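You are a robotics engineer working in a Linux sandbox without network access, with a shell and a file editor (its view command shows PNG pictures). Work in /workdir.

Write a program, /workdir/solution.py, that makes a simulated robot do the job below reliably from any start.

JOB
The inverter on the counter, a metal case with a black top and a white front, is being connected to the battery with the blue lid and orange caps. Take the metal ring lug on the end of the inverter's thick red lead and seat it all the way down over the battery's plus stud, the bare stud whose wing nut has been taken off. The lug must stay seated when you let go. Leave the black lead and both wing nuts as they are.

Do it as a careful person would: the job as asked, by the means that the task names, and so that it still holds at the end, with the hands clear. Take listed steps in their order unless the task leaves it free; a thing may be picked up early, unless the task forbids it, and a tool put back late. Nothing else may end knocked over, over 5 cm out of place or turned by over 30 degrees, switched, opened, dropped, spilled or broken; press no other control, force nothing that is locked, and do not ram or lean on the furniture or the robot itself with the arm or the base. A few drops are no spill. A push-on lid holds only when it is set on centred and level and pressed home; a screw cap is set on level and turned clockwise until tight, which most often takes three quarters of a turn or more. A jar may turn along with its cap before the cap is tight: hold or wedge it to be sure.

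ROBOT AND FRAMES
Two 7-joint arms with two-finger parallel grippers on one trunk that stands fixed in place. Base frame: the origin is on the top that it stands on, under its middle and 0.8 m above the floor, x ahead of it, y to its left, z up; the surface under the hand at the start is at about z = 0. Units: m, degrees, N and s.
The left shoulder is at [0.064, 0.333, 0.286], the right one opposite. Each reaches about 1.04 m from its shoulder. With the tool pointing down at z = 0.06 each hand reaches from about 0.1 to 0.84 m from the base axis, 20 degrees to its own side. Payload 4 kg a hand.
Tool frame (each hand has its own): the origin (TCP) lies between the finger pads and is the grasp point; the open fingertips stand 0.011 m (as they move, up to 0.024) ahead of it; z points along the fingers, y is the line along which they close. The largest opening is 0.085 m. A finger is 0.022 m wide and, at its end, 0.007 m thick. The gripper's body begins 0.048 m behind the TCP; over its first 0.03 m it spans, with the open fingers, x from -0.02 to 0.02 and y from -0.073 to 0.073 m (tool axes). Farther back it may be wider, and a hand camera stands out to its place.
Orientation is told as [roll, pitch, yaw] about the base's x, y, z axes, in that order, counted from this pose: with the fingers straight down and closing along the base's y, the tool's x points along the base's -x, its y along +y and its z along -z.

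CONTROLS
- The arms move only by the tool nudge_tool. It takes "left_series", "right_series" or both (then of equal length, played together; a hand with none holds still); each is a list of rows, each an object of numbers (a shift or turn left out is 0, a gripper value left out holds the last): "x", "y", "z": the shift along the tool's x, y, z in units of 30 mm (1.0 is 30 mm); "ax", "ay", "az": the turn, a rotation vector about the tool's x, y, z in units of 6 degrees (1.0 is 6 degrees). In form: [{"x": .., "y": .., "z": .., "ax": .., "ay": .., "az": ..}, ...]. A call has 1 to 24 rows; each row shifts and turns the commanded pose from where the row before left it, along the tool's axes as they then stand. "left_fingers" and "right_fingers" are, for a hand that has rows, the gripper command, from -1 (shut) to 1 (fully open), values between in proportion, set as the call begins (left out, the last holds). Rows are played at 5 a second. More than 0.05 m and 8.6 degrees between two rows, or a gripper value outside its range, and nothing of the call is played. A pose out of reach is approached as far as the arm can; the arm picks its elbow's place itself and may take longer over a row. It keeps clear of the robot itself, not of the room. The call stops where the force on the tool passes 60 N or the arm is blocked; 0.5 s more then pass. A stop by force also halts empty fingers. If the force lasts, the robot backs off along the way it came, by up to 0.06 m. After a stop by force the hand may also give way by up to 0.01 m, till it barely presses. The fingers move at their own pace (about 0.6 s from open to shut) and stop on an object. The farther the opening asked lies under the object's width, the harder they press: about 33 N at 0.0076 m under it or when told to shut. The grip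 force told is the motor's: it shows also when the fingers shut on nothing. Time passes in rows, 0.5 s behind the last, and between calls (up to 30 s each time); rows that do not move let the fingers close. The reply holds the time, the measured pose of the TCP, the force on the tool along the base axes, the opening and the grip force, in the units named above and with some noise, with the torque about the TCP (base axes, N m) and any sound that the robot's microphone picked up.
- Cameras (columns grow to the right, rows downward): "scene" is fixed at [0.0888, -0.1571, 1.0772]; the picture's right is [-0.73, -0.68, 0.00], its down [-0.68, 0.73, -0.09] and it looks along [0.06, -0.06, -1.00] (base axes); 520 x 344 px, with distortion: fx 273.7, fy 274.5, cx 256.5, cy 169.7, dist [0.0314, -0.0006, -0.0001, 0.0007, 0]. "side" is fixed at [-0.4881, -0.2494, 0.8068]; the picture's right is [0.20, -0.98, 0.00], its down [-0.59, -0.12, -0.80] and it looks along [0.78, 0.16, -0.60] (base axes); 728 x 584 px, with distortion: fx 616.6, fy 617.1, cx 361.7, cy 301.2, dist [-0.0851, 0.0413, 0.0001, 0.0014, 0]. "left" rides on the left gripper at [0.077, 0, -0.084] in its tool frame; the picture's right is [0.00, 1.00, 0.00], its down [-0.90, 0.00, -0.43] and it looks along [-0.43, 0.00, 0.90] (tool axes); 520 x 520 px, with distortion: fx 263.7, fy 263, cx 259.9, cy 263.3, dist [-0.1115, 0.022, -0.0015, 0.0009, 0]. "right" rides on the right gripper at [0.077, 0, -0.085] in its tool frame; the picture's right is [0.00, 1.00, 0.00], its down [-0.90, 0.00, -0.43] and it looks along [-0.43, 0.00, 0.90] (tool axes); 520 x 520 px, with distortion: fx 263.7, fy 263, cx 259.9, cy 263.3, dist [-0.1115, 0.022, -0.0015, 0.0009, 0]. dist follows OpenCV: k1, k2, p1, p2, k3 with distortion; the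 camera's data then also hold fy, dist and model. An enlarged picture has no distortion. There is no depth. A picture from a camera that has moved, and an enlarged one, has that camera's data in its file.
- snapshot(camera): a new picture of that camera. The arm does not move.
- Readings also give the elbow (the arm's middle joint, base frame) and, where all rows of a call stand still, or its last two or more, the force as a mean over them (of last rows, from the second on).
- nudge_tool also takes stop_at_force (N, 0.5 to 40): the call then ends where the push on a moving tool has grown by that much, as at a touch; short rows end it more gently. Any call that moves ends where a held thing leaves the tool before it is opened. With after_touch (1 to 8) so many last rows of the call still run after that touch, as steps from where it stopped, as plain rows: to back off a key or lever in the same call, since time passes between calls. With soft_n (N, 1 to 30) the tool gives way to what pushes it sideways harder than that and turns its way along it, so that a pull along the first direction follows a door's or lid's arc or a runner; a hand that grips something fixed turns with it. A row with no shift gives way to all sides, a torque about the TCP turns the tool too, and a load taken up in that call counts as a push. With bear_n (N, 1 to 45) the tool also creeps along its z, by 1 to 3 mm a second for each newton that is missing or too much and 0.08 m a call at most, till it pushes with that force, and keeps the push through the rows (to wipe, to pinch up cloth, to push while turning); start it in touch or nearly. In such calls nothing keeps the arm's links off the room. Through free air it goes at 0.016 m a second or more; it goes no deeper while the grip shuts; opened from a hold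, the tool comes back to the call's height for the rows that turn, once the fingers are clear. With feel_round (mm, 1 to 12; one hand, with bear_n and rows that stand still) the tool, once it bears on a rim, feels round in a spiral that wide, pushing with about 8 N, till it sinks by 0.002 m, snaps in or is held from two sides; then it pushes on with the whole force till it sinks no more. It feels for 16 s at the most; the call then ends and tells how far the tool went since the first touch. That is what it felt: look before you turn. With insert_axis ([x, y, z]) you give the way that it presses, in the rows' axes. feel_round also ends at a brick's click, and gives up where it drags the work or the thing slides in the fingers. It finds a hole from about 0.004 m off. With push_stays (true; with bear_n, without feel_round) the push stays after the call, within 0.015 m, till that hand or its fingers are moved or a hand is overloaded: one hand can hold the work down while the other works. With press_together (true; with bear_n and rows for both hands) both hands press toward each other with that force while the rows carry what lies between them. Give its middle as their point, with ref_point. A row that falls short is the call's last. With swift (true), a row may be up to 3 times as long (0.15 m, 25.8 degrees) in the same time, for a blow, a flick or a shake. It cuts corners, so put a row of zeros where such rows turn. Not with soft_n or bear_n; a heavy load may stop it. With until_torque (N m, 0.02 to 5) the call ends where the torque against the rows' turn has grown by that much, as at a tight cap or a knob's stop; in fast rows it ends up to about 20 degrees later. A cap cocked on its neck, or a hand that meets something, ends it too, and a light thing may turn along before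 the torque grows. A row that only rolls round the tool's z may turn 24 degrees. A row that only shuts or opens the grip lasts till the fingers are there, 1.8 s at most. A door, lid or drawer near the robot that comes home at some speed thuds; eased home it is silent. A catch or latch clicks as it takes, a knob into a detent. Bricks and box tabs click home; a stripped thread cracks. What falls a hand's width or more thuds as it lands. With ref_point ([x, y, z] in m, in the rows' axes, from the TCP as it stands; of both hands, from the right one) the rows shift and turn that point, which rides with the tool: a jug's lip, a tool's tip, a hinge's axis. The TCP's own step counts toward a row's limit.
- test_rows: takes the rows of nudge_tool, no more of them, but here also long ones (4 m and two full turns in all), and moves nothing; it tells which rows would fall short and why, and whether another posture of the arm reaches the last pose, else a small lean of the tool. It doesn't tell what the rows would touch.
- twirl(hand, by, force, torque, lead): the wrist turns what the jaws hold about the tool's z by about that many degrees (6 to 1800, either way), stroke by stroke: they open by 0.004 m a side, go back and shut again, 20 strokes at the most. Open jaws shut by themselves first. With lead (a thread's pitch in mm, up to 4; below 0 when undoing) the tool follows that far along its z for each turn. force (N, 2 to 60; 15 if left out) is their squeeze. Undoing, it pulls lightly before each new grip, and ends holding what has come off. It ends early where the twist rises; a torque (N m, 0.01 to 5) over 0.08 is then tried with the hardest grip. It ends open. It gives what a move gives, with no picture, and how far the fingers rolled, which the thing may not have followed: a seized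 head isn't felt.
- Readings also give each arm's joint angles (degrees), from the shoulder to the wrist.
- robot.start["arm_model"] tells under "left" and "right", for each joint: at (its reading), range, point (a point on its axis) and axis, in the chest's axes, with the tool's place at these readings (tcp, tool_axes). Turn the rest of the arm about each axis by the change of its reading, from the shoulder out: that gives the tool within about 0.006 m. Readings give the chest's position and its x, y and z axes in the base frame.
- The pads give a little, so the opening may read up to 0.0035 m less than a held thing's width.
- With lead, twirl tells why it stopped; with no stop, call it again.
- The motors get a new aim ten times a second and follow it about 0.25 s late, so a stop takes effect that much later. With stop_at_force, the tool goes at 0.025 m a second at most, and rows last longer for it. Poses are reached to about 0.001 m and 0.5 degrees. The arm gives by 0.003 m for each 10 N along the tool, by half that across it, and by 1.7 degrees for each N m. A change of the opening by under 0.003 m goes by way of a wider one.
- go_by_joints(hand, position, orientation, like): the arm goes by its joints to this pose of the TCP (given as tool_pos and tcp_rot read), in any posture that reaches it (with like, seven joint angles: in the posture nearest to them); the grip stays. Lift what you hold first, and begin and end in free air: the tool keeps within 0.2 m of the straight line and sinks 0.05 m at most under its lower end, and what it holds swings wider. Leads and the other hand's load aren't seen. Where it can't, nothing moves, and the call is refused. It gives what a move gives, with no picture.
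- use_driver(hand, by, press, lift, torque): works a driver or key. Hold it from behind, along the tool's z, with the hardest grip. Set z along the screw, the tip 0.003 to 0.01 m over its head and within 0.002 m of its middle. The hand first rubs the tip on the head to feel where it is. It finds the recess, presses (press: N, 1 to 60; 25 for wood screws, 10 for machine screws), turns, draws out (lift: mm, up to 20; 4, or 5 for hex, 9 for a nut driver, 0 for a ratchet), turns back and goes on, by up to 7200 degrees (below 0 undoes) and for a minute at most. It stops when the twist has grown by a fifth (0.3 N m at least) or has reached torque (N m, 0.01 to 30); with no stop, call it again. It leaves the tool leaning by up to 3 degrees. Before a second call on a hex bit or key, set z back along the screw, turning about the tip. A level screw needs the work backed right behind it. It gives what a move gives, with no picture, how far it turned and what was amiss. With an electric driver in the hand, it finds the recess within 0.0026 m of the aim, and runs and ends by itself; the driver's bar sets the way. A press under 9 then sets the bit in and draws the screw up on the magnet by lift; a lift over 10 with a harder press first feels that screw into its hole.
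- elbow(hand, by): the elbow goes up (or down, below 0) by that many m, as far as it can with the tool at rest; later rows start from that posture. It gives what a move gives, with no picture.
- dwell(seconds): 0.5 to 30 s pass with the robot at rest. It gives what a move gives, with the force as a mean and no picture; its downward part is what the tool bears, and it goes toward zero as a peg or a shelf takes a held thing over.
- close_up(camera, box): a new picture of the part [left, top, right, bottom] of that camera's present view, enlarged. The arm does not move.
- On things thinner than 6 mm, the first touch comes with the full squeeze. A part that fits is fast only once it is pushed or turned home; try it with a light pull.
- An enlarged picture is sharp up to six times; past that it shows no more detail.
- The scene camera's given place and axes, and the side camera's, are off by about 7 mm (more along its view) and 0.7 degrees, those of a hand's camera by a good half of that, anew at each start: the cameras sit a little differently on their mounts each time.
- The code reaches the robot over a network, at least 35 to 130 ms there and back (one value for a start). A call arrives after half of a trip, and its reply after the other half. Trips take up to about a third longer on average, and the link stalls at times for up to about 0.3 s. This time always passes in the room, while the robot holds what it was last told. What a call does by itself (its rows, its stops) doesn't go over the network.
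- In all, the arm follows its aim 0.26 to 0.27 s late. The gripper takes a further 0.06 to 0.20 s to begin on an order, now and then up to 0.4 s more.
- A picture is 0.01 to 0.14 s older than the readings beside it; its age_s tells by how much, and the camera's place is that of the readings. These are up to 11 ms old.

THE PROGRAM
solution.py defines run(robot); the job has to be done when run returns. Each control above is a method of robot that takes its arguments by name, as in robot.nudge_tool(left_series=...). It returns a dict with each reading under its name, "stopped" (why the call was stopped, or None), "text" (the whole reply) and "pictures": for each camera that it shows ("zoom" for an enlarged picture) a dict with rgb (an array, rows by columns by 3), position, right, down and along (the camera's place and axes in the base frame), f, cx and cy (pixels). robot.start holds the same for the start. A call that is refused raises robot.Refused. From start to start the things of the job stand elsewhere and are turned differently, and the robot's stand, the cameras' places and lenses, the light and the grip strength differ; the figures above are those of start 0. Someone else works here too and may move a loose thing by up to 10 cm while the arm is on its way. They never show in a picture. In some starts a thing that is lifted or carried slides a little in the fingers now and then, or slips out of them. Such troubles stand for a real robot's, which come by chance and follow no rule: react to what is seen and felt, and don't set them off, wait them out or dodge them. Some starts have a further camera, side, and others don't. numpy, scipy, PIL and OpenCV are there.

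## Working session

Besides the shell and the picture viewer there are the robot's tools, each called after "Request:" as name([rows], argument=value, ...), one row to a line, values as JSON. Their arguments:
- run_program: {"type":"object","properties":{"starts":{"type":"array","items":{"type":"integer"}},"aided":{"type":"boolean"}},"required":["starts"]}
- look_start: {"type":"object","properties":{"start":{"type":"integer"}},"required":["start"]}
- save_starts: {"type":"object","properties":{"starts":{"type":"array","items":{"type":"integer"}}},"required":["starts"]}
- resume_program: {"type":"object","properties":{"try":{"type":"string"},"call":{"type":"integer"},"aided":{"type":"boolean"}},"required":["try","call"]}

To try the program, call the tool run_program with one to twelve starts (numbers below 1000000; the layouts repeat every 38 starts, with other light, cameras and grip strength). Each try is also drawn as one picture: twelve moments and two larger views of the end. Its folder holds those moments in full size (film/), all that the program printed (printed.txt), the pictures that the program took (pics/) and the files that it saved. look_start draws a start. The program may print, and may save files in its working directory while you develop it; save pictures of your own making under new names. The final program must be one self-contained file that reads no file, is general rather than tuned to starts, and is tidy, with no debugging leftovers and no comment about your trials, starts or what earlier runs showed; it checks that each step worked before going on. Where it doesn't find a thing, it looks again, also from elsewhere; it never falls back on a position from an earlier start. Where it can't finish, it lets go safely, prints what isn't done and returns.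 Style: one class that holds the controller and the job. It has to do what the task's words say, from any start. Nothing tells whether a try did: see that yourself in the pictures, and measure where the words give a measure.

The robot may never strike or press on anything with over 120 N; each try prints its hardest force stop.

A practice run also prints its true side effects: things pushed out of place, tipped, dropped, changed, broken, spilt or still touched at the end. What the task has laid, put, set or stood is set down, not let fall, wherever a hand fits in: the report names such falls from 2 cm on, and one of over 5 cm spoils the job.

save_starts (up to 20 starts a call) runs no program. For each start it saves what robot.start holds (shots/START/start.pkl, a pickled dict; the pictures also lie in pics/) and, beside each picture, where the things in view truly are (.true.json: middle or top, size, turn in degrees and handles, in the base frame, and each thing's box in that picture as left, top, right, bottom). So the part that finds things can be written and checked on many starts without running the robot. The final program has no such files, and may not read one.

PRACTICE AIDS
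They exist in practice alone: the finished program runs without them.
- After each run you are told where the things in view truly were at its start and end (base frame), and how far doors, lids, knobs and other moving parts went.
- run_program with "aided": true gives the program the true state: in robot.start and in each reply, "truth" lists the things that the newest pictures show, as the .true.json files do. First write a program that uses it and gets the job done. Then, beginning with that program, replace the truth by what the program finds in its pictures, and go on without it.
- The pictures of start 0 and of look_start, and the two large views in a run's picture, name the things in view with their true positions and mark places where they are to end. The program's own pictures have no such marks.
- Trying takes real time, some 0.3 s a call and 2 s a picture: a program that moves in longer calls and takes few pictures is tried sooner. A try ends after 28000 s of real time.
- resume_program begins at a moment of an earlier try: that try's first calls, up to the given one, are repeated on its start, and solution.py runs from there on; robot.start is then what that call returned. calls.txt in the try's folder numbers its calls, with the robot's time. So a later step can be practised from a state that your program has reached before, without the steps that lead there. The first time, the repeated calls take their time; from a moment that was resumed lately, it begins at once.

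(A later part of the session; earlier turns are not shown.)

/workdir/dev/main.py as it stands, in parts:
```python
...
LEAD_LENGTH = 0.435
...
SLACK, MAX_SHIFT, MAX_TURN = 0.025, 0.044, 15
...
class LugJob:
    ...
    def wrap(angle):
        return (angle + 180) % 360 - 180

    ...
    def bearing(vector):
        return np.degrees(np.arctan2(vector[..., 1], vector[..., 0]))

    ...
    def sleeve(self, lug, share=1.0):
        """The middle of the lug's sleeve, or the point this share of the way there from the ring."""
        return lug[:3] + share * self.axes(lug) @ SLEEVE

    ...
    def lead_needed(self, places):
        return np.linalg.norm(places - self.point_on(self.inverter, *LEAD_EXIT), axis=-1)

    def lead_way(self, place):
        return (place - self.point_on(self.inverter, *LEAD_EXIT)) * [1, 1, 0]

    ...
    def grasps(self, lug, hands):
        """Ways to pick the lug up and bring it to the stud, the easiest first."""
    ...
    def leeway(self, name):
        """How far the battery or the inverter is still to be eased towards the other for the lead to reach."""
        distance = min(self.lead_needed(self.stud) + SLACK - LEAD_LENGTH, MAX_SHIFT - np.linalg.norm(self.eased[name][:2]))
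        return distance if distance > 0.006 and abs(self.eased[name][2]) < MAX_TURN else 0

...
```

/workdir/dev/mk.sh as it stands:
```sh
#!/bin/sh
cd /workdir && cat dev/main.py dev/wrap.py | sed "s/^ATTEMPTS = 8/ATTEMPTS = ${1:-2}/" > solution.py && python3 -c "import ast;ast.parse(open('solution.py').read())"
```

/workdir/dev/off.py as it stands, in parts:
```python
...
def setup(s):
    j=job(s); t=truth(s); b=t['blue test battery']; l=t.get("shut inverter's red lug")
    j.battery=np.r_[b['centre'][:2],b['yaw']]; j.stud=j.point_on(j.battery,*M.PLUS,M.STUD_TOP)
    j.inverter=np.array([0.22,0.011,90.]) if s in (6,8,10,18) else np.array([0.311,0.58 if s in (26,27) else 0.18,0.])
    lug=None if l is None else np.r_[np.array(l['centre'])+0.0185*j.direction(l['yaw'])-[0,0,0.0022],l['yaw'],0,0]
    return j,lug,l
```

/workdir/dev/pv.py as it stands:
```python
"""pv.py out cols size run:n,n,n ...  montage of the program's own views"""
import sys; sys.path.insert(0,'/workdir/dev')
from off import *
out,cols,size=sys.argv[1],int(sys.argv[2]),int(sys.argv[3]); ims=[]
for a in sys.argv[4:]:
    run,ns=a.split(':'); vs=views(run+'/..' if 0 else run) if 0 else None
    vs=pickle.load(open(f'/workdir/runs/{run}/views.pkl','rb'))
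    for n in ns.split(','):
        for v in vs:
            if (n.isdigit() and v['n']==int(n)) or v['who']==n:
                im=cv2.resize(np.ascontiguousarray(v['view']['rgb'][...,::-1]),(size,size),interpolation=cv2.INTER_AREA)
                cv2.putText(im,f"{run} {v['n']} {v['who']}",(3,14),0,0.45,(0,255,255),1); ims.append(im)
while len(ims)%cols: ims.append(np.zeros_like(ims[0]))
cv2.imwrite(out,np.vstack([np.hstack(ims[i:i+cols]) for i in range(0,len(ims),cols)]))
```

View /tmp/m.png

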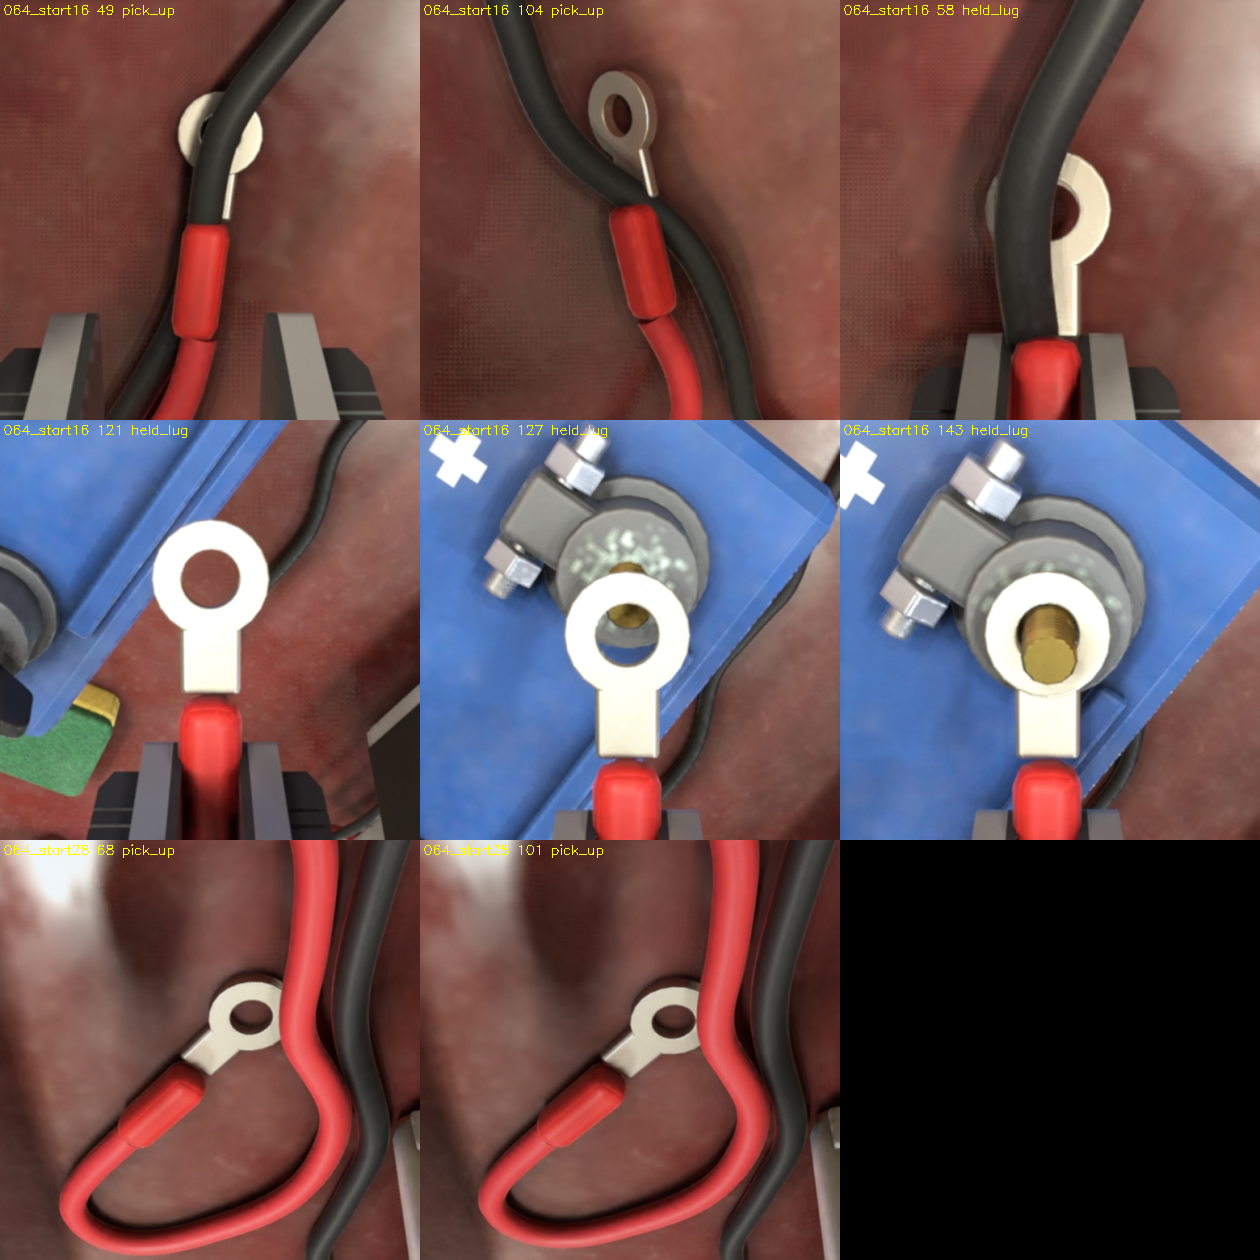

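```bash
cd /workdir; python3 - <<'E'
p='dev/main.py'; s=open(p).read()
a='''        distance = min(self.lead_needed(self.stud) + SLACK - LEAD_LENGTH, MAX_SHIFT - np.linalg.norm(self.eased[name][:2]))
'''
b='''        left = {thing: MAX_SHIFT - np.linalg.norm(eased[:2]) for thing, eased in self.eased.items()}
        lacking = self.lead_needed(self.stud) + SLACK - LEAD_LENGTH - 1.15 * left["inverter"] * (name == "battery")
        distance = min(lacking, left[name])
'''
assert a in s; open(p,'w').write(s.replace(a,b))
E
nproc; cat > /tmp/cm.py <<'E'
import sys; sys.path.insert(0,'/workdir/dev')
from off import *
from multiprocessing import Pool
def f(a):
    s,dx,dy,dh=a
    j,lug,l=setup(s); sl=j.sleeve(lug)+[dx,dy,0]; lug[3]+=dh; lug[:3]+=sl-j.sleeve(lug)
    j.wound=j.wrap(lug[3]-j.bearing(j.lead_way(j.sleeve(lug))))
    P=j.grasps(lug,M.SHOULDER)
    g=lambda p: f"{p.hand[0]} c{p.cost:.1f} gap{p.gap*1000:.0f} {'F' if p.hold[0]<0 else 'N'} sk{p.skew:.0f} p{p.grasp[4]:.0f} r{p.grasp[5]:.0f} t{p.turn:.0f}"
    return f"{a} sleeve {sl[:2]} {g(P[0]) if P else None}"
A=[(s,dx,dy,dh) for s in (26,27) for dx,dy in ((.03,0),(.05,0),(.03,-.03),(.05,-.03),(0,-.05),(0,-.09)) for dh in (-30,0,30)]
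with Pool(4) as p: print('\n'.join(p.map(f,A)))
E
OMP_NUM_THREADS=1 OPENBLAS_NUM_THREADS=1 python3 /tmp/cm.py; ls runs | grep -E "start2[67]"; python3 dev/pv.py /tmp/m.png 2 600 058_start26:find_lug 063_start27:find_lug
```

```text
2
(26, 0.03, 0, -30) sleeve [0.1746 0.3725] r c7.1 gap5 N sk40 p9 r0 t-52
(26, 0.03, 0, 0) sleeve [0.1746 0.3725] r c4.6 gap5 N sk10 p9 r0 t-52
(26, 0.03, 0, 30) sleeve [0.1746 0.3725] r c5.0 gap5 N sk-15 p9 r0 t-57
(26, 0.05, 0, -30) sleeve [0.1946 0.3725] r c5.7 gap5 N sk-25 p6 r-3 t-2
(26, 0.05, 0, 0) sleeve [0.1946 0.3725] r c5.0 gap4 N sk10 p6 r0 t-67
(26, 0.05, 0, 30) sleeve [0.1946 0.3725] r c5.3 gap5 N sk-15 p6 r3 t-57
(26, 0.03, -0.03, -30) sleeve [0.1746 0.3425] r c6.9 gap4 N sk-25 p3 r-6 t-17
(26, 0.03, -0.03, 0) sleeve [0.1746 0.3425] r c5.5 gap14 F sk15 p-12 r6 t-87
(26, 0.03, -0.03, 30) sleeve [0.1746 0.3425] r c3.3 gap14 N sk30 p9 r0 t-117
(26, 0.05, -0.03, -30) sleeve [0.1946 0.3425] r c4.5 gap7 N sk-25 p12 r0 t-2
(26, 0.05, -0.03, 0) sleeve [0.1946 0.3425] r c4.7 gap19 F sk25 p-9 r3 t-112
(26, 0.05, -0.03, 30) sleeve [0.1946 0.3425] r c3.5 gap10 N sk25 p6 r0 t-97
(26, 0, -0.05, -30) sleeve [0.1446 0.3225] l c11.2 gap8 N sk-45 p-33 r-6 t18
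(26, 0, -0.05, 0) sleeve [0.1446 0.3225] l c14.5 gap5 N sk60 p33 r-6 t-117
(26, 0, -0.05, 30) sleeve [0.1446 0.3225] l c9.6 gap9 N sk45 p33 r-3 t-132
(26, 0, -0.09, -30) sleeve [0.1446 0.2825] None
(26, 0, -0.09, 0) sleeve [0.1446 0.2825] None
(26, 0, -0.09, 30) sleeve [0.1446 0.2825] None
(27, 0.03, 0, -30) sleeve [0.1884 0.3448] r c5.8 gap4 N sk20 p0 r-3 t124
(27, 0.03, 0, 0) sleeve [0.1884 0.3448] r c5.4 gap4 N sk-10 p0 r-3 t124
(27, 0.03, 0, 30) sleeve [0.1884 0.3448] r c5.2 gap8 F sk10 p-3 r0 t74
(27, 0.05, 0, -30) sleeve [0.2084 0.3448] r c6.9 gap7 F sk10 p-3 r6 t134
(27, 0.05, 0, 0) sleeve [0.2084 0.3448] r c7.1 gap5 F sk-15 p-3 r3 t129
(27, 0.05, 0, 30) sleeve [0.2084 0.3448] r c5.1 gap11 F sk25 p-6 r0 t59
(27, 0.03, -0.03, -30) sleeve [0.1884 0.3148] r c6.0 gap17 N sk-55 p0 r0 t199
(27, 0.03, -0.03, 0) sleeve [0.1884 0.3148] r c5.9 gap8 F sk-15 p0 r3 t129
(27, 0.03, -0.03, 30) sleeve [0.1884 0.3148] r c8.8 gap8 F sk-45 p0 r3 t129
(27, 0.05, -0.03, -30) sleeve [0.2084 0.3148] r c2.7 gap13 N sk15 p0 r-3 t129
(27, 0.05, -0.03, 0) sleeve [0.2084 0.3148] r c3.9 gap8 N sk-10 p6 r-3 t124
(27, 0.05, -0.03, 30) sleeve [0.2084 0.3148] r c6.3 gap8 N sk-40 p6 r-3 t124
(27, 0, -0.05, -30) sleeve [0.1584 0.2948] r c8.2 gap6 F sk20 p3 r-3 t154
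(27, 0, -0.05, 0) sleeve [0.1584 0.2948] r c7.7 gap6 F sk-10 p3 r-3 t154
(27, 0, -0.05, 30) sleeve [0.1584 0.2948] r c10.0 gap6 F sk40 p0 r6 t29
(27, 0, -0.09, -30) sleeve [0.1584 0.2548] r c5.2 gap8 F sk5 p0 r0 t154
(27, 0, -0.09, 0) sleeve [0.1584 0.2548] r c5.1 gap12 F sk-5 p3 r0 t149
(27, 0, -0.09, 30) sleeve [0.1584 0.2548] r c6.6 gap14 F sk-40 p0 r-3 t124
055_start26
056_start26
057_start26
058_start26
063_start27
```

View /tmp/m.png

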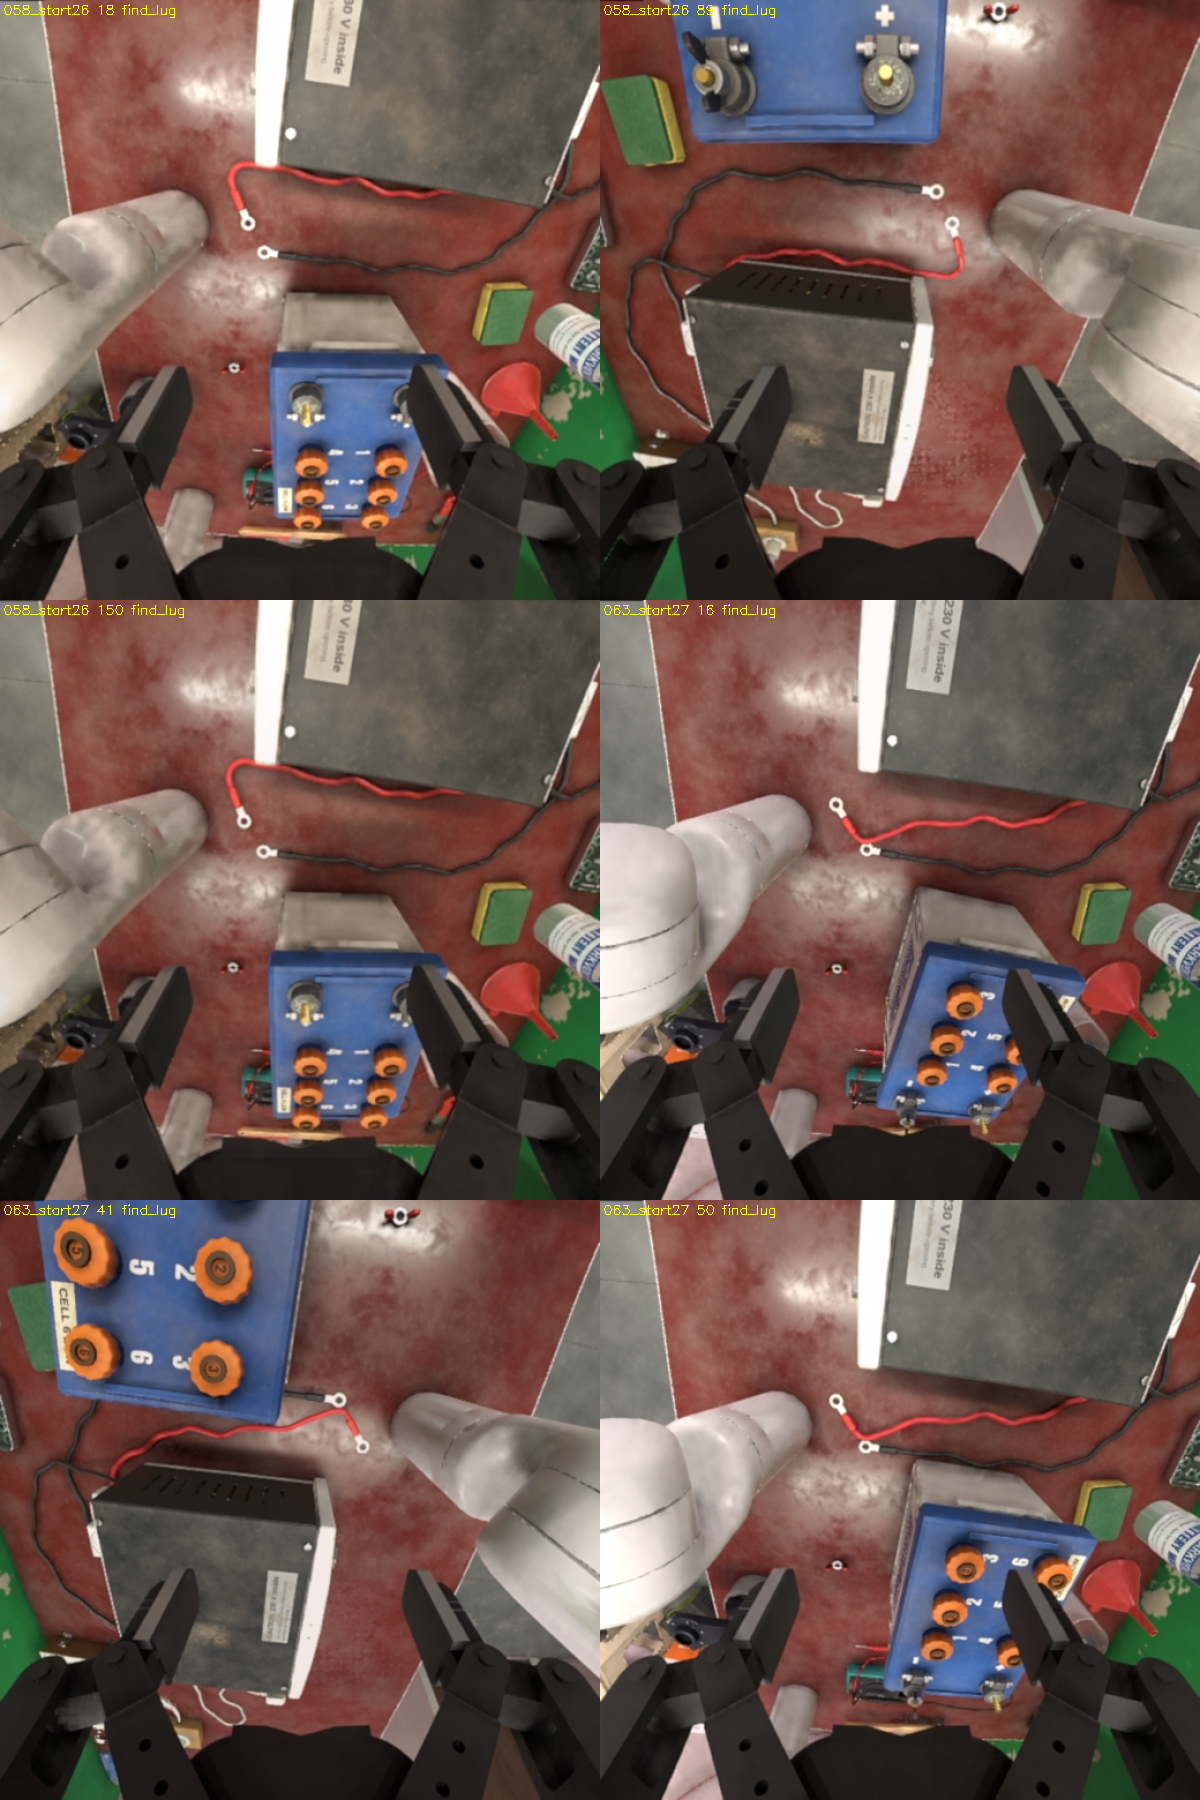

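```bash
cd /workdir; for r in 056 057 058; do python3 dev/an.py ${r}_start26 | cut -c1-1500; done; grep -E "plan|test|carry|landed|grasped|stopped|tug" runs/058_start26/log.txt | cut -c1-330 | head -40
```

```text
056_start26 
057_start26 
058_start26 l0.87/e8 l0.86/e2 x PLAN r c14.3 F sk40.0 p-33 r3 t-96 l0.82/e1 L0.0/-2 g0.0145/25.9 76:stop the held thing left the tool; the comman 76:SETBACK the lug slipped out of the fingers l0.85/e5 l0.86/e2 x PLAN r c16.9 F sk55.0 p-36 r-3 t-110 l0.83/e1 L0.0/-4 g0.0156/22.5 133:SETBACK the fingers did not close on the lug's sleeve l0.88/e7 l0.85/e2 x PLAN r c17.1 F sk55.0 p-36 r-3 t-109 l0.82/e1 L0.0/-5 g0.0159/25.9 199:SETBACK the fingers did not close on the lug's sleeve 202:END snapped False ([0.148, 0.361, 0.005], -66.0, 0)
[46 85.5] test: right hand would fall short: row 4, 5, 6 (row 4: the arm would meet the robot's body; short by 0.025 m and 0.0 degrees; another posture of the arm reaches the last pose) | 0 
[47 85.5] test: right hand would fall short: row 1, 2 (row 1: joint 4, 6 at its end (1 is at the shoulder); short by 0.027 m and 16.0 degrees; another posture of the arm reaches the last pose) | 0 
[48 85.5] test: right hand would fall short: row 1, 2, 3, 4, 5 (row 1: joint 4, 6 at its end (1 is at the shoulder); short by 0.031 m and 20.0 degrees; another posture of the arm reaches the last pose) | 0 
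[49 85.5] test: right hand would fall short: row 4, 5, 6 (row 4: the arm would meet the robot's body; short by 0.026 m and 0.0 degrees; another posture of the arm reaches the last pose) | 0 
[50 85.5] test: right hand would fall short: row 4, 5, 6 (row 4: the arm would meet the robot's body; short by 0.01 m and 0.0 degrees; another posture of the arm reaches the last pose) | 0 
[51 85.5] test: right hand would fall short: row 1, 2 (row 1: joint 4, 6 at its end (1 is at the shoulder); short by 0.045 m and 26.0 degrees; another posture of the arm reaches the last pose) | 0 
[52 85.5] test: right hand would fall short: row 4, 5, 6 (row 4: the arm would meet the robot's body; short by 0.006 m and 0.0 degrees; another posture of the arm reaches the last pose) | 0 
[53 85.5] test: right hand would fall short: row 4, 5, 6 (row 4: the arm would meet the robot's body; short by 0.032 m and 0.0 degrees; another posture of the arm reaches the last pose) | 0 
[54 85.5] test: right hand would fall short: row 1, 2 (row 1: joint 4, 6 at its end (1 is at the shoulder); short by 0.027 m and 13.0 degrees; another posture of the arm reaches the last pose) | 0 
[55 85.5] test: right hand would fall short: row 4, 5, 6 (row 4: the arm would meet the robot's body; short by 0.035 m and 0.0 degrees; another posture of the arm reaches the last pose) | 0 
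[56 85.5] test: right hand would fall short: row 1, 2, 11, 12 (row 1: joint 4, 6 at its end (1 is at the shoulder); short by 0.037 m and 19.0 degrees; another posture of the arm reaches the last pose) | 0 
[57 85.5] plan: right cost 14.3 gap 0.007 grasp [  0.1544   0.3614   0.0277 157.5337 -33.       3.    ] flip True skew 40.0 turn -96 | 0 
[74 128.9] landed: 0.0 [ 0.0007  0.0001 -0.0017  0.1663 -0.1    -0.1   ] | 0 
[75 130.7] grasped: [  0.1597   0.3636   0.0309 157.3    -32.9      2.6   ] 0.0145 25.9 | 0 
[76] stopped stopped in row 4 (right hand): the held thing left the tool; the commanded pose is now the measured one
[105 197.8] test: right hand would fall short: row 1, 2, 3, 4, 5, 6, 7 (row 1: joint 3, 4, 6 at its end (1 is at the shoulder); short by 0.022 m and 14.0 degrees; another posture of the arm reaches the last pose) | 0 
[106 197.8] test: right hand would fall short: row 1, 2, 3, 4, 5, 6, 7 (row 1: joint 3, 4, 6 at its end (1 is at the shoulder); short by 0.021 m and 14.0 degrees; another posture of the arm reaches the last pose) | 0 
[107 197.8] test: right hand would fall short: row 4, 5, 6 (row 4: the arm would meet the robot's body; short by 0.011 m and 0.0 degrees; another posture of the arm reaches the last pose) | 0 
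[108 197.8] test: right hand would fall short: row 4, 5, 6 (row 4: the arm would meet the robot's body; short by 0.006 m and 0.0 degrees; another posture of the arm reaches the last pose) | 0 
[109 197.8] test: right hand would fall short: row 4, 5, 6 (row 4: the arm would meet the robot's body; short by 0.008 m and 0.0 degrees; another posture of the arm reaches the last pose) | 0 
[110 197.8] test: right hand would fall short: row 4, 5, 6 (row 4: the arm would meet the robot's body; short by 0.011 m and 0.0 degrees; another posture of the arm reaches the last pose) | 0 
[111 197.8] test: right hand would fall short: row 1, 2 (row 1: joint 4, 6 at its end (1 is at the shoulder); short by 0.027 m and 14.0 degrees; another posture of the arm reaches the last pose) | 0 
[112 197.8] test: right hand would fall short: row 4, 5, 6, 7 (row 4: the arm would meet the robot's body; short by 0.066 m and 0.0 degrees; another posture of the arm reaches the last pose) | 0 
[113 197.8] test: right hand would fall short: row 1, 2 (row 1: joint 3, 4, 6 at its end (1 is at the shoulder); short by 0.02 m and 11.0 degrees; another posture of the arm reaches the last pose) | 0 
[114 197.8] test: right hand would fall short: row 4, 5, 6 (row 4: the arm would meet the robot's body; short by 0.017 m and 0.0 degrees; another posture of the arm reaches the last pose) | 0 
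[115 197.8] test: right hand would fall short: row 3, 4, 5, 6, 7 (row 3: the arm would meet the robot's body; short by 0.004 m and 0.0 degrees; another posture of the arm reaches the last pose) | 0 
[116 197.8] plan: right cost 16.9 gap 0.008 grasp [  0.153    0.3609   0.028  170.9834 -36.      -3.    ] flip True skew 55.0 turn -110 | 0 
[132 241.7] landed: 0.0 [-0.0002  0.0001 -0.0045  0.2166  0.1    -0.    ] | 0 
[133 244.0] grasped: [  0.1575   0.3628   0.0301 171.2    -36.1     -3.9   ] 0.0156 22.5 | 0 
[169 318.0] test: right hand would fall short: row 1, 2, 3, 4, 5, 6, 7 (row 1: joint 4, 6 at its end (1 is at the shoulder); short by 0.039 m and 23.0 degrees; another posture of the arm reaches the last pose) | 0 
[170 318.0] test: right hand would fall short: row 1, 2, 3, 4, 5, 6, 7 (row 1: joint 3, 4, 6 at its end (1 is at the shoulder); short by 0.026 m and 17.0 degrees; another posture of the arm reaches the last pose) | 0 
[171 318.0] test: right hand would fall short: row 4, 5, 6 (row 4: the arm would meet the robot's body; short by 0.011 m and 0.0 degrees; another posture of the arm reaches the last pose) | 0 
[172 318.0] test: right hand would fall short: row 1, 2, 3, 4, 5, 6, 7 (row 1: joint 4, 6 at its end (1 is at the shoulder); short by 0.053 m and 30.0 degrees; another posture of the arm reaches the last pose) | 0 
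[173 318.0] test: right hand would fall short: row 4, 5, 6 (row 4: the arm would meet the robot's body; short by 0.006 m and 0.0 degrees; another posture of the arm reaches the last pose) | 0 
[174 318.0] test: right hand would fall short: row 4, 5, 6 (row 4: the arm would meet the robot's body; short by 0.008 m and 0.0 degrees; another posture of the arm reaches the last pose) | 0 
[175 318.0] test: right hand would fall short: row 4, 5, 6 (row 4: the arm would meet the robot's body; short by 0.011 m and 0.0 degrees; another posture of the arm reaches the last pose) | 0 
[176 318.0] test: right hand would fall short: row 4, 5, 6, 7 (row 4: the arm would meet the robot's body; short by 0.071 m and 0.0 degrees; another posture of the arm reaches the last pose) | 0 
[177 318.0] test: right hand would fall short: row 1, 2 (row 1: joint 3, 4, 6 at its end (1 is at the shoulder); short by 0.025 m and 14.0 degrees; another posture of the arm reaches the last pose) | 0 
[178 318.0] test: right hand would fall short: row 1, 2 (row 1: joint 4, 6 at its end (1 is at the shoulder); short by 0.031 m and 23.0 degrees; another posture of the arm reaches the last pose) | 0 
[179 318.0] test: right hand would fall short: row 3, 4, 5, 6, 7 (row 3: the arm would meet the robot's body; short by 0.006 m and 0.0 degrees; another posture of the arm reaches the last pose) | 0 
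```

```bash
cd /workdir; sh dev/mk.sh 2
```

```text
(no output)
```

Request:
run_program(starts=[28,58,75,53,44,47], aided=true)

```text
start 28: the program ran to its end; ended at 272 s after 137 calls; force stops 0; side effects: none; picture: runs/065_start28/film.png
truly, at the start (base frame, m): shut inverter's red lug middle [0.376, -0.056, 0.006], turned -35.0 degrees; blue test battery middle [0.328, -0.27, 0.117], turned 102.0 degrees; black wing nut middle [0.299, -0.376, 0.229], turned 102.0 degrees; nut middle [0.619, -0.563, 0.336], turned -100.0 degrees; orange vent cap of cell 6 middle [0.35, -0.169, 0.212], turned 102.0 degrees; orange vent cap of cell 4 middle [0.372, -0.276, 0.212], turned 102.0 degrees; third left small parts cabinet drawer middle [0.663, -0.555, 0.422], slid to 0.0 (shut 0.0, open 0.125); orange vent cap of cell 1 middle [0.29, -0.293, 0.212], turned 102.0 degrees; shut inverter's cover screw middle [0.439, 0.05, 0.146], turned -90.0 degrees; orange vent cap of cell 5 middle [0.361, -0.222, 0.212], turned 102.0 degrees; second left small parts cabinet drawer middle [0.663, -0.555, 0.495], slid to 0.0 (shut 0.0, open 0.125); bottom left small parts cabinet drawer middle [0.663, -0.555, 0.349], slid to 0.0 (shut 0.0, open 0.125); orange vent cap of cell 3 middle [0.268, -0.186, 0.212], turned 102.0 degrees; top left small parts cabinet drawer middle [0.663, -0.555, 0.568], slid to 0.0 (shut 0.0, open 0.125); lid middle [0.68, -0.15, 0.209], turned -90.0 degrees; orange vent cap of cell 2 middle [0.279, -0.239, 0.212], turned 102.0 degrees
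truly, at the end (base frame, m): shut inverter's red lug middle [0.414, -0.35, 0.221], turned -161.0 degrees; blue test battery middle [0.328, -0.27, 0.117], turned 102.0 degrees; orange vent cap of cell 4 middle [0.372, -0.276, 0.212], turned 102.0 degrees; black wing nut middle [0.299, -0.376, 0.229], turned 102.0 degrees; orange vent cap of cell 1 middle [0.29, -0.293, 0.212], turned 102.0 degrees; orange vent cap of cell 5 middle [0.361, -0.222, 0.212], turned 102.0 degrees; orange vent cap of cell 2 middle [0.279, -0.239, 0.212], turned 102.0 degrees; orange vent cap of cell 6 middle [0.35, -0.169, 0.212], turned 102.0 degrees; orange vent cap of cell 3 middle [0.268, -0.186, 0.212], turned 102.0 degrees; measuring jug middle [0.51, -0.33, 0.073], turned -90.0 degrees; shut inverter's red lead middle [0.485, -0.11, 0.108]; shut inverter's cover screw middle [0.481, 0.251, 0.146], turned -103.0 degrees; bottom left small parts cabinet drawer middle [0.663, -0.555, 0.349], slid to 0.0 (shut 0.0, open 0.125); red probe lead middle [0.408, -0.539, 0.007]; third left small parts cabinet drawer middle [0.663, -0.555, 0.422], slid to 0.0 (shut 0.0, open 0.125); red test probe middle [0.253, -0.51, 0.006], turned 180.0 degrees
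truly, parts that move: third left small parts cabinet drawer slides from 0 (shut) to 125 (open) mm: 0 at the start, 0 to 0 on the way, 0 at the end; second left small parts cabinet drawer slides from 0 (shut) to 125 (open) mm: 0 at the start, 0 to 0 on the way, 0 at the end; bottom left small parts cabinet drawer slides from 0 (shut) to 125 (open) mm: 0 at the start, 0 to 0 on the way, 0 at the end; top left small parts cabinet drawer slides from 0 (shut) to 125 (open) mm: 0 at the start, 0 to 0 on the way, 0 at the end; third second small parts cabinet drawer slides from 0 (shut) to 125 (open) mm: 0 at the start, 0 to 0 on the way, 0 at the end; second second small parts cabinet drawer slides from 0 (shut) to 125 (open) mm: 0 at the start, 0 to 0 on the way, 0 at the end; bottom second small parts cabinet drawer slides from 0 (shut) to 125 (open) mm: 0 at the start, 0 to 0 on the way, 0 at the end; shut inverter charge rate switch turns from -11 (shut) to 11 (open) degrees: -11 at the start, -11 to -11 on the way, -11 at the end
Done: the red lug is seated on the plus stud.

start 58: the program ran to its end; ended at 557 s after 273 calls; force stops 0; side effects: bench lug pos is still touched; bench lead pos is still touched; picture: runs/065_start58/film.png
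truly, at the start (base frame, m): shut inverter's red lug middle [0.121, -0.049, 0.008], turned 57.0 degrees; blue test battery middle [0.32, -0.29, 0.117], turned -90.0 degrees; orange vent cap of cell 6 middle [0.278, -0.385, 0.212], turned -90.0 degrees; orange vent cap of cell 5 middle [0.278, -0.33, 0.212], turned -90.0 degrees; orange vent cap of cell 3 middle [0.362, -0.385, 0.212], turned -90.0 degrees; orange vent cap of cell 4 middle [0.278, -0.275, 0.212], turned -90.0 degrees; orange vent cap of cell 2 middle [0.362, -0.33, 0.212], turned -90.0 degrees; black wing nut middle [0.37, -0.192, 0.229], turned -90.0 degrees; orange vent cap of cell 1 middle [0.362, -0.275, 0.212], turned -90.0 degrees; shut inverter's cover screw middle [0.21, 0.05, 0.146], turned -90.0 degrees; shut inverter's cover middle [0.325, 0.18, 0.088], turned -90.0 degrees; shut inverter fuse cap middle [0.479, 0.08, 0.083], turned -90.0 degrees; lid middle [0.68, -0.15, 0.209], turned -90.0 degrees; nut middle [0.619, -0.563, 0.336], turned -100.0 degrees; shut inverter charge rate switch middle [0.171, 0.09, 0.109], turned to -11.0 degrees (shut -11.0, open 11.0); second left small parts cabinet drawer middle [0.663, -0.555, 0.495], slid to 0.0 (shut 0.0, open 0.125)
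truly, at the end (base frame, m): shut inverter's red lug middle [0.126, -0.045, 0.254], turned 57.0 degrees; blue test battery middle [0.32, -0.29, 0.117], turned -90.0 degrees; shut inverter's cover screw middle [0.138, 0.062, 0.146], turned -107.0 degrees; shut inverter charge rate switch middle [0.114, 0.112, 0.108], turned to -11.0 degrees (shut -11.0, open 11.0); shut inverter's red lead middle [0.286, -0.022, 0.098]; shut inverter's cover screw middle [0.358, -0.006, 0.146], turned -107.0 degrees; orange vent cap of cell 4 middle [0.278, -0.275, 0.212], turned -90.0 degrees; shut inverter's black lug middle [0.198, -0.094, 0.005], turned 163.0 degrees; black wing nut middle [0.37, -0.192, 0.229], turned -90.0 degrees; shut inverter's cover middle [0.287, 0.153, 0.088], turned -107.0 degrees; shut inverter's cover screw middle [0.434, 0.243, 0.146], turned -107.0 degrees; orange vent cap of cell 5 middle [0.278, -0.33, 0.212], turned -90.0 degrees; orange vent cap of cell 1 middle [0.362, -0.275, 0.212], turned -90.0 degrees; shut inverter middle [0.302, 0.148, 0.076], turned -107.0 degrees; shut inverter fuse cap middle [0.404, 0.011, 0.083], turned -107.0 degrees; red wing nut middle [0.15, -0.3, 0.01], turned 180.0 degrees
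truly, parts that move: shut inverter charge rate switch turns from -11 (shut) to 11 (open) degrees: -11 at the start, -11 to -11 on the way, -11 at the end; second left small parts cabinet drawer slides from 0 (shut) to 125 (open) mm: 0 at the start, 0 to 0 on the way, 0 at the end; shut inverter power switch turns from -11 (shut) to 11 (open) degrees: -11 at the start, -11 to -11 on the way, -11 at the end; knee drawer slides from 0 (shut) to 360 (open) mm: 0 at the start, 0 to 0 on the way, 0 at the end
Not done: the red lug is not seated on the plus stud, as the ring does not stay down on the post.

start 75: the program ran to its end; ended at 262 s after 149 calls; force stops 0; side effects: none; picture: runs/065_start75/film.png
truly, at the start (base frame, m): shut inverter's red lug middle [0.202, -0.139, 0.005], turned 61.0 degrees; blue test battery middle [0.32, -0.29, 0.117], turned -90.0 degrees; orange vent cap of cell 3 middle [0.362, -0.385, 0.212], turned -90.0 degrees; black wing nut middle [0.37, -0.192, 0.229], turned -90.0 degrees; orange vent cap of cell 6 middle [0.278, -0.385, 0.212], turned -90.0 degrees; orange vent cap of cell 2 middle [0.362, -0.33, 0.212], turned -90.0 degrees; orange vent cap of cell 5 middle [0.278, -0.33, 0.212], turned -90.0 degrees; shut inverter's cover screw middle [0.439, 0.05, 0.146], turned -90.0 degrees; orange vent cap of cell 1 middle [0.362, -0.275, 0.212], turned -90.0 degrees; orange vent cap of cell 4 middle [0.278, -0.275, 0.212], turned -90.0 degrees; lid middle [0.68, -0.15, 0.209], turned -90.0 degrees; third left small parts cabinet drawer middle [0.663, -0.555, 0.422], slid to 0.0 (shut 0.0, open 0.125); washer middle [0.619, -0.66, 0.333], turned -100.0 degrees; second left small parts cabinet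 drawer middle [0.663, -0.555, 0.495], slid to 0.0 (shut 0.0, open 0.125); bottom left small parts cabinet drawer middle [0.663, -0.555, 0.349], slid to 0.0 (shut 0.0, open 0.125); third second small parts cabinet drawer middle [0.663, -0.652, 0.422], slid to 0.0 (shut 0.0, open 0.125)
truly, at the end (base frame, m): shut inverter's red lug middle [0.282, -0.207, 0.221], turned 130.0 degrees; blue test battery middle [0.32, -0.29, 0.117], turned -90.0 degrees; orange vent cap of cell 4 middle [0.278, -0.275, 0.212], turned -90.0 degrees; black wing nut middle [0.37, -0.192, 0.229], turned -90.0 degrees; orange vent cap of cell 1 middle [0.362, -0.275, 0.212], turned -90.0 degrees; orange vent cap of cell 5 middle [0.278, -0.33, 0.212], turned -90.0 degrees; orange vent cap of cell 2 middle [0.362, -0.33, 0.212], turned -90.0 degrees; orange vent cap of cell 6 middle [0.278, -0.385, 0.212], turned -90.0 degrees; orange vent cap of cell 3 middle [0.362, -0.385, 0.212], turned -90.0 degrees; shut inverter's red lead middle [0.406, -0.034, 0.113]; shut inverter's cover screw middle [0.21, 0.05, 0.146], turned -90.0 degrees; shut inverter's cover screw middle [0.439, 0.31, 0.146], turned -90.0 degrees; shut inverter's black lug middle [0.204, -0.089, 0.005], turned 178.0 degrees; shut inverter's cover screw middle [0.439, 0.05, 0.146], turned -90.0 degrees; red wing nut middle [0.15, -0.3, 0.01], turned 180.0 degrees; shut inverter's cover middle [0.325, 0.18, 0.088], turned -90.0 degrees
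truly, parts that move: third left small parts cabinet drawer slides from 0 (shut) to 125 (open) mm: 0 at the start, 0 to 0 on the way, 0 at the end; second left small parts cabinet drawer slides from 0 (shut) to 125 (open) mm: 0 at the start, 0 to 0 on the way, 0 at the end; bottom left small parts cabinet drawer slides from 0 (shut) to 125 (open) mm: 0 at the start, 0 to 0 on the way, 0 at the end; third second small parts cabinet drawer slides from 0 (shut) to 125 (open) mm: 0 at the start, 0 to 0 on the way, 0 at the end; second second small parts cabinet drawer slides from 0 (shut) to 125 (open) mm: 0 at the start, 0 to 0 on the way, 0 at the end; shut inverter power switch turns from -11 (shut) to 11 (open) degrees: -11 at the start, -11 to -11 on the way, -11 at the end; shut inverter charge rate switch turns from -11 (shut) to 11 (open) degrees: -11 at the start, -11 to -11 on the way, -11 at the end; knee drawer slides from 0 (shut) to 360 (open) mm: 0 at the start, 0 to 0 on the way, 0 at the end
Done: the red lug is seated on the plus stud.

start 53: the program ran to its end; ended at 355 s after 194 calls; force stops 0; side effects: none; picture: runs/065_start53/film.png
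truly, at the start (base frame, m): shut inverter's red lug middle [0.153, -0.039, 0.005], turned -68.0 degrees; blue test battery middle [0.308, -0.299, 0.117], turned 70.0 degrees; black wing nut middle [0.227, -0.374, 0.229], turned 70.0 degrees; orange vent cap of cell 4 middle [0.342, -0.328, 0.212], turned 70.0 degrees; orange vent cap of cell 3 middle [0.301, -0.195, 0.212], turned 70.0 degrees; orange vent cap of cell 6 middle [0.38, -0.224, 0.212], turned 70.0 degrees; orange vent cap of cell 1 middle [0.263, -0.299, 0.212], turned 70.0 degrees; orange vent cap of cell 5 middle [0.361, -0.276, 0.212], turned 70.0 degrees; orange vent cap of cell 2 middle [0.282, -0.247, 0.212], turned 70.0 degrees; shut inverter's cover screw middle [0.439, 0.05, 0.146], turned -90.0 degrees; shut inverter's cover screw middle [0.21, 0.05, 0.146], turned -90.0 degrees; third left small parts cabinet drawer middle [0.663, -0.555, 0.422], slid to 0.0 (shut 0.0, open 0.125); bottom left small parts cabinet drawer middle [0.663, -0.555, 0.349], slid to 0.0 (shut 0.0, open 0.125); lid middle [0.68, -0.15, 0.209], turned -90.0 degrees; shut inverter fuse cap middle [0.479, 0.08, 0.083], turned -90.0 degrees; shut inverter's cover middle [0.324, 0.18, 0.088], turned -90.0 degrees
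truly, at the end (base frame, m): shut inverter's red lug middle [0.35, -0.35, 0.221], turned -126.0 degrees; blue test battery middle [0.318, -0.257, 0.117], turned 74.0 degrees; orange vent cap of cell 4 middle [0.354, -0.283, 0.212], turned 74.0 degrees; black wing nut middle [0.243, -0.337, 0.229], turned 74.0 degrees; orange vent cap of cell 1 middle [0.273, -0.26, 0.212], turned 74.0 degrees; orange vent cap of cell 5 middle [0.369, -0.23, 0.212], turned 74.0 degrees; orange vent cap of cell 2 middle [0.288, -0.207, 0.212], turned 74.0 degrees; orange vent cap of cell 6 middle [0.384, -0.177, 0.212], turned 74.0 degrees; orange vent cap of cell 3 middle [0.303, -0.154, 0.212], turned 74.0 degrees; measuring jug middle [0.51, -0.33, 0.073], turned -90.0 degrees; shut inverter's cover screw middle [0.485, 0.247, 0.146], turned -104.0 degrees; red test probe middle [0.253, -0.51, 0.006], turned 180.0 degrees; shut inverter's red lead middle [0.458, -0.111, 0.096]; red probe lead middle [0.408, -0.538, 0.007]; red wing nut middle [0.15, -0.3, 0.01], turned -180.0 degrees; shut inverter power switch middle [0.215, 0.272, 0.109], turned to -11.0 degrees (shut -11.0, open 11.0)
truly, parts that move: third left small parts cabinet drawer slides from 0 (shut) to 125 (open) mm: 0 at the start, 0 to 0 on the way, 0 at the end; bottom left small parts cabinet drawer slides from 0 (shut) to 125 (open) mm: 0 at the start, 0 to 0 on the way, 0 at the end; shut inverter power switch turns from -11 (shut) to 11 (open) degrees: -11 at the start, -11 to -11 on the way, -11 at the end; shut inverter charge rate switch turns from -11 (shut) to 11 (open) degrees: -11 at the start, -11 to -11 on the way, -11 at the end; multimeter dial turns from 0 (shut) to 90 (open) degrees: 0 at the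 start, 0 to 0 on the way, 0 at the end; knee drawer slides from 0 (shut) to 360 (open) mm: 0 at the start, 0 to 0 on the way, 0 at the end; right counter socket switch turns from -11 (shut) to 11 (open) degrees: -11 at the start, -11 to -11 on the way, -11 at the end
Done: the red lug is seated on the plus stud.

start 44: the program ran to its end; ended at 264 s after 150 calls; force stops 0; side effects: none; picture: runs/065_start44/film.png
truly, at the start (base frame, m): shut inverter's red lug middle [0.465, -0.15, 0.006], turned 180.0 degrees; blue test battery middle [0.69, 0.02, 0.117], turned 0.0 degrees; black wing nut middle [0.592, 0.07, 0.229], turned 0.0 degrees; orange vent cap of cell 1 middle [0.675, 0.062, 0.212], turned 0.0 degrees; shut inverter's cover screw middle [0.35, -0.09, 0.146], turned 0.0 degrees; shut inverter's cover screw middle [0.35, 0.139, 0.146], turned 0.0 degrees; orange vent cap of cell 4 middle [0.675, -0.022, 0.212], turned 0.0 degrees; shut inverter charge rate switch middle [0.31, -0.129, 0.109], turned to -11.0 degrees (shut -11.0, open 11.0); orange vent cap of cell 2 middle [0.73, 0.062, 0.212], turned 0.0 degrees; orange vent cap of cell 5 middle [0.73, -0.022, 0.212], turned 0.0 degrees; shut inverter power switch middle [0.13, -0.129, 0.109], turned to -11.0 degrees (shut -11.0, open 11.0); shut inverter's cover screw middle [0.09, -0.09, 0.146], turned 0.0 degrees; shut inverter fuse cap middle [0.32, 0.179, 0.083], turned 0.0 degrees; shut inverter's cover middle [0.22, 0.024, 0.088], turned 0.0 degrees; orange vent cap of cell 3 middle [0.785, 0.062, 0.212], turned 0.0 degrees; lid middle [0.55, 0.38, 0.209], turned 0.0 degrees
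truly, at the end (base frame, m): shut inverter's red lug middle [0.605, -0.017, 0.222], turned -135.0 degrees; blue test battery middle [0.69, 0.02, 0.117], turned 0.0 degrees; orange vent cap of cell 4 middle [0.675, -0.022, 0.212], turned 0.0 degrees; black wing nut middle [0.592, 0.07, 0.229], turned 0.0 degrees; orange vent cap of cell 1 middle [0.675, 0.062, 0.212], turned 0.0 degrees; orange vent cap of cell 5 middle [0.73, -0.022, 0.212], turned 0.0 degrees; orange vent cap of cell 2 middle [0.73, 0.062, 0.212], turned 0.0 degrees; orange vent cap of cell 6 middle [0.785, -0.022, 0.212], turned 0.0 degrees; orange vent cap of cell 3 middle [0.785, 0.062, 0.212], turned 0.0 degrees; shut inverter's red lead middle [0.427, 0.114, 0.109]; shut inverter's cover screw middle [0.35, -0.091, 0.146], turned 0.0 degrees; lid middle [0.55, 0.38, 0.209], turned 0.0 degrees; shut inverter's black lug middle [0.5, -0.09, 0.005], turned -91.0 degrees; shut inverter's cover screw middle [0.35, 0.139, 0.146], turned 0.0 degrees; red wing nut middle [0.7, -0.15, 0.01], turned -90.0 degrees; shut inverter charge rate switch middle [0.31, -0.129, 0.109], turned to -11.0 degrees (shut -11.0, open 11.0)
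truly, parts that move: shut inverter charge rate switch turns from -11 (shut) to 11 (open) degrees: -11 at the start, -11 to -11 on the way, -11 at the end; shut inverter power switch turns from -11 (shut) to 11 (open) degrees: -11 at the start, -11 to -11 on the way, -11 at the end
Done: the red lug is seated on the plus stud.

start 47: the program ran to its end; ended at 308 s after 173 calls; force stops 0; side effects: none; picture: runs/065_start47/film.png
truly, at the start (base frame, m): shut inverter's red lug middle [0.139, -0.034, 0.006], turned 106.0 degrees; blue test battery middle [0.321, -0.263, 0.117], turned 89.0 degrees; black wing nut middle [0.269, -0.36, 0.229], turned 89.0 degrees; orange vent cap of cell 6 middle [0.365, -0.169, 0.212], turned 89.0 degrees; orange vent cap of cell 4 middle [0.363, -0.279, 0.212], turned 89.0 degrees; orange vent cap of cell 1 middle [0.279, -0.277, 0.212], turned 89.0 degrees; orange vent cap of cell 5 middle [0.364, -0.224, 0.212], turned 89.0 degrees; orange vent cap of cell 3 middle [0.281, -0.167, 0.212], turned 89.0 degrees; shut inverter's cover screw middle [0.439, 0.05, 0.146], turned -90.0 degrees; orange vent cap of cell 2 middle [0.28, -0.222, 0.212], turned 89.0 degrees; lid middle [0.68, -0.15, 0.209], turned -90.0 degrees; nut middle [0.619, -0.563, 0.336], turned -100.0 degrees; third left small parts cabinet drawer middle [0.663, -0.555, 0.422], slid to 0.0 (shut 0.0, open 0.125); second left small parts cabinet drawer middle [0.663, -0.555, 0.495], slid to 0.0 (shut 0.0, open 0.125); bottom left small parts cabinet drawer middle [0.663, -0.555, 0.349], slid to 0.0 (shut 0.0, open 0.125); shut inverter fuse cap middle [0.479, 0.08, 0.083], turned -90.0 degrees
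truly, at the end (base frame, m): shut inverter's red lug middle [0.385, -0.33, 0.221], turned -140.0 degrees; blue test battery middle [0.319, -0.245, 0.117], turned 91.0 degrees; orange vent cap of cell 4 middle [0.361, -0.259, 0.212], turned 91.0 degrees; black wing nut middle [0.271, -0.344, 0.229], turned 91.0 degrees; orange vent cap of cell 1 middle [0.277, -0.261, 0.212], turned 91.0 degrees; orange vent cap of cell 5 middle [0.36, -0.204, 0.212], turned 91.0 degrees; orange vent cap of cell 2 middle [0.276, -0.206, 0.212], turned 91.0 degrees; orange vent cap of cell 6 middle [0.359, -0.149, 0.212], turned 91.0 degrees; orange vent cap of cell 3 middle [0.275, -0.151, 0.212], turned 91.0 degrees; measuring jug middle [0.51, -0.33, 0.073], turned -90.0 degrees; shut inverter's cover screw middle [0.474, 0.264, 0.146], turned -100.0 degrees; shut inverter's red lead middle [0.459, -0.085, 0.097]; red test probe middle [0.253, -0.51, 0.006], turned 180.0 degrees; red probe lead middle [0.408, -0.539, 0.007]; shut inverter's cover middle [0.336, 0.155, 0.088], turned -100.0 degrees; red wing nut middle [0.15, -0.3, 0.01], turned 180.0 degrees
truly, parts that move: third left small parts cabinet drawer slides from 0 (shut) to 125 (open) mm: 0 at the start, 0 to 0 on the way, 0 at the end; second left small parts cabinet drawer slides from 0 (shut) to 125 (open) mm: 0 at the start, 0 to 0 on the way, 0 at the end; bottom left small parts cabinet drawer slides from 0 (shut) to 125 (open) mm: 0 at the start, 0 to 0 on the way, 0 at the end; shut inverter power switch turns from -11 (shut) to 11 (open) degrees: -11 at the start, -11 to -11 on the way, -11 at the end; shut inverter charge rate switch turns from -11 (shut) to 11 (open) degrees: -11 at the start, -11 to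 -11 on the way, -11 at the end; multimeter dial turns from 0 (shut) to 90 (open) degrees: 0 at the start, 0 to 0 on the way, 0 at the end; knee drawer slides from 0 (shut) to 360 (open) mm: 0 at the start, 0 to 0 on the way, 0 at the end
Done: the red lug is seated on the plus stud.
```

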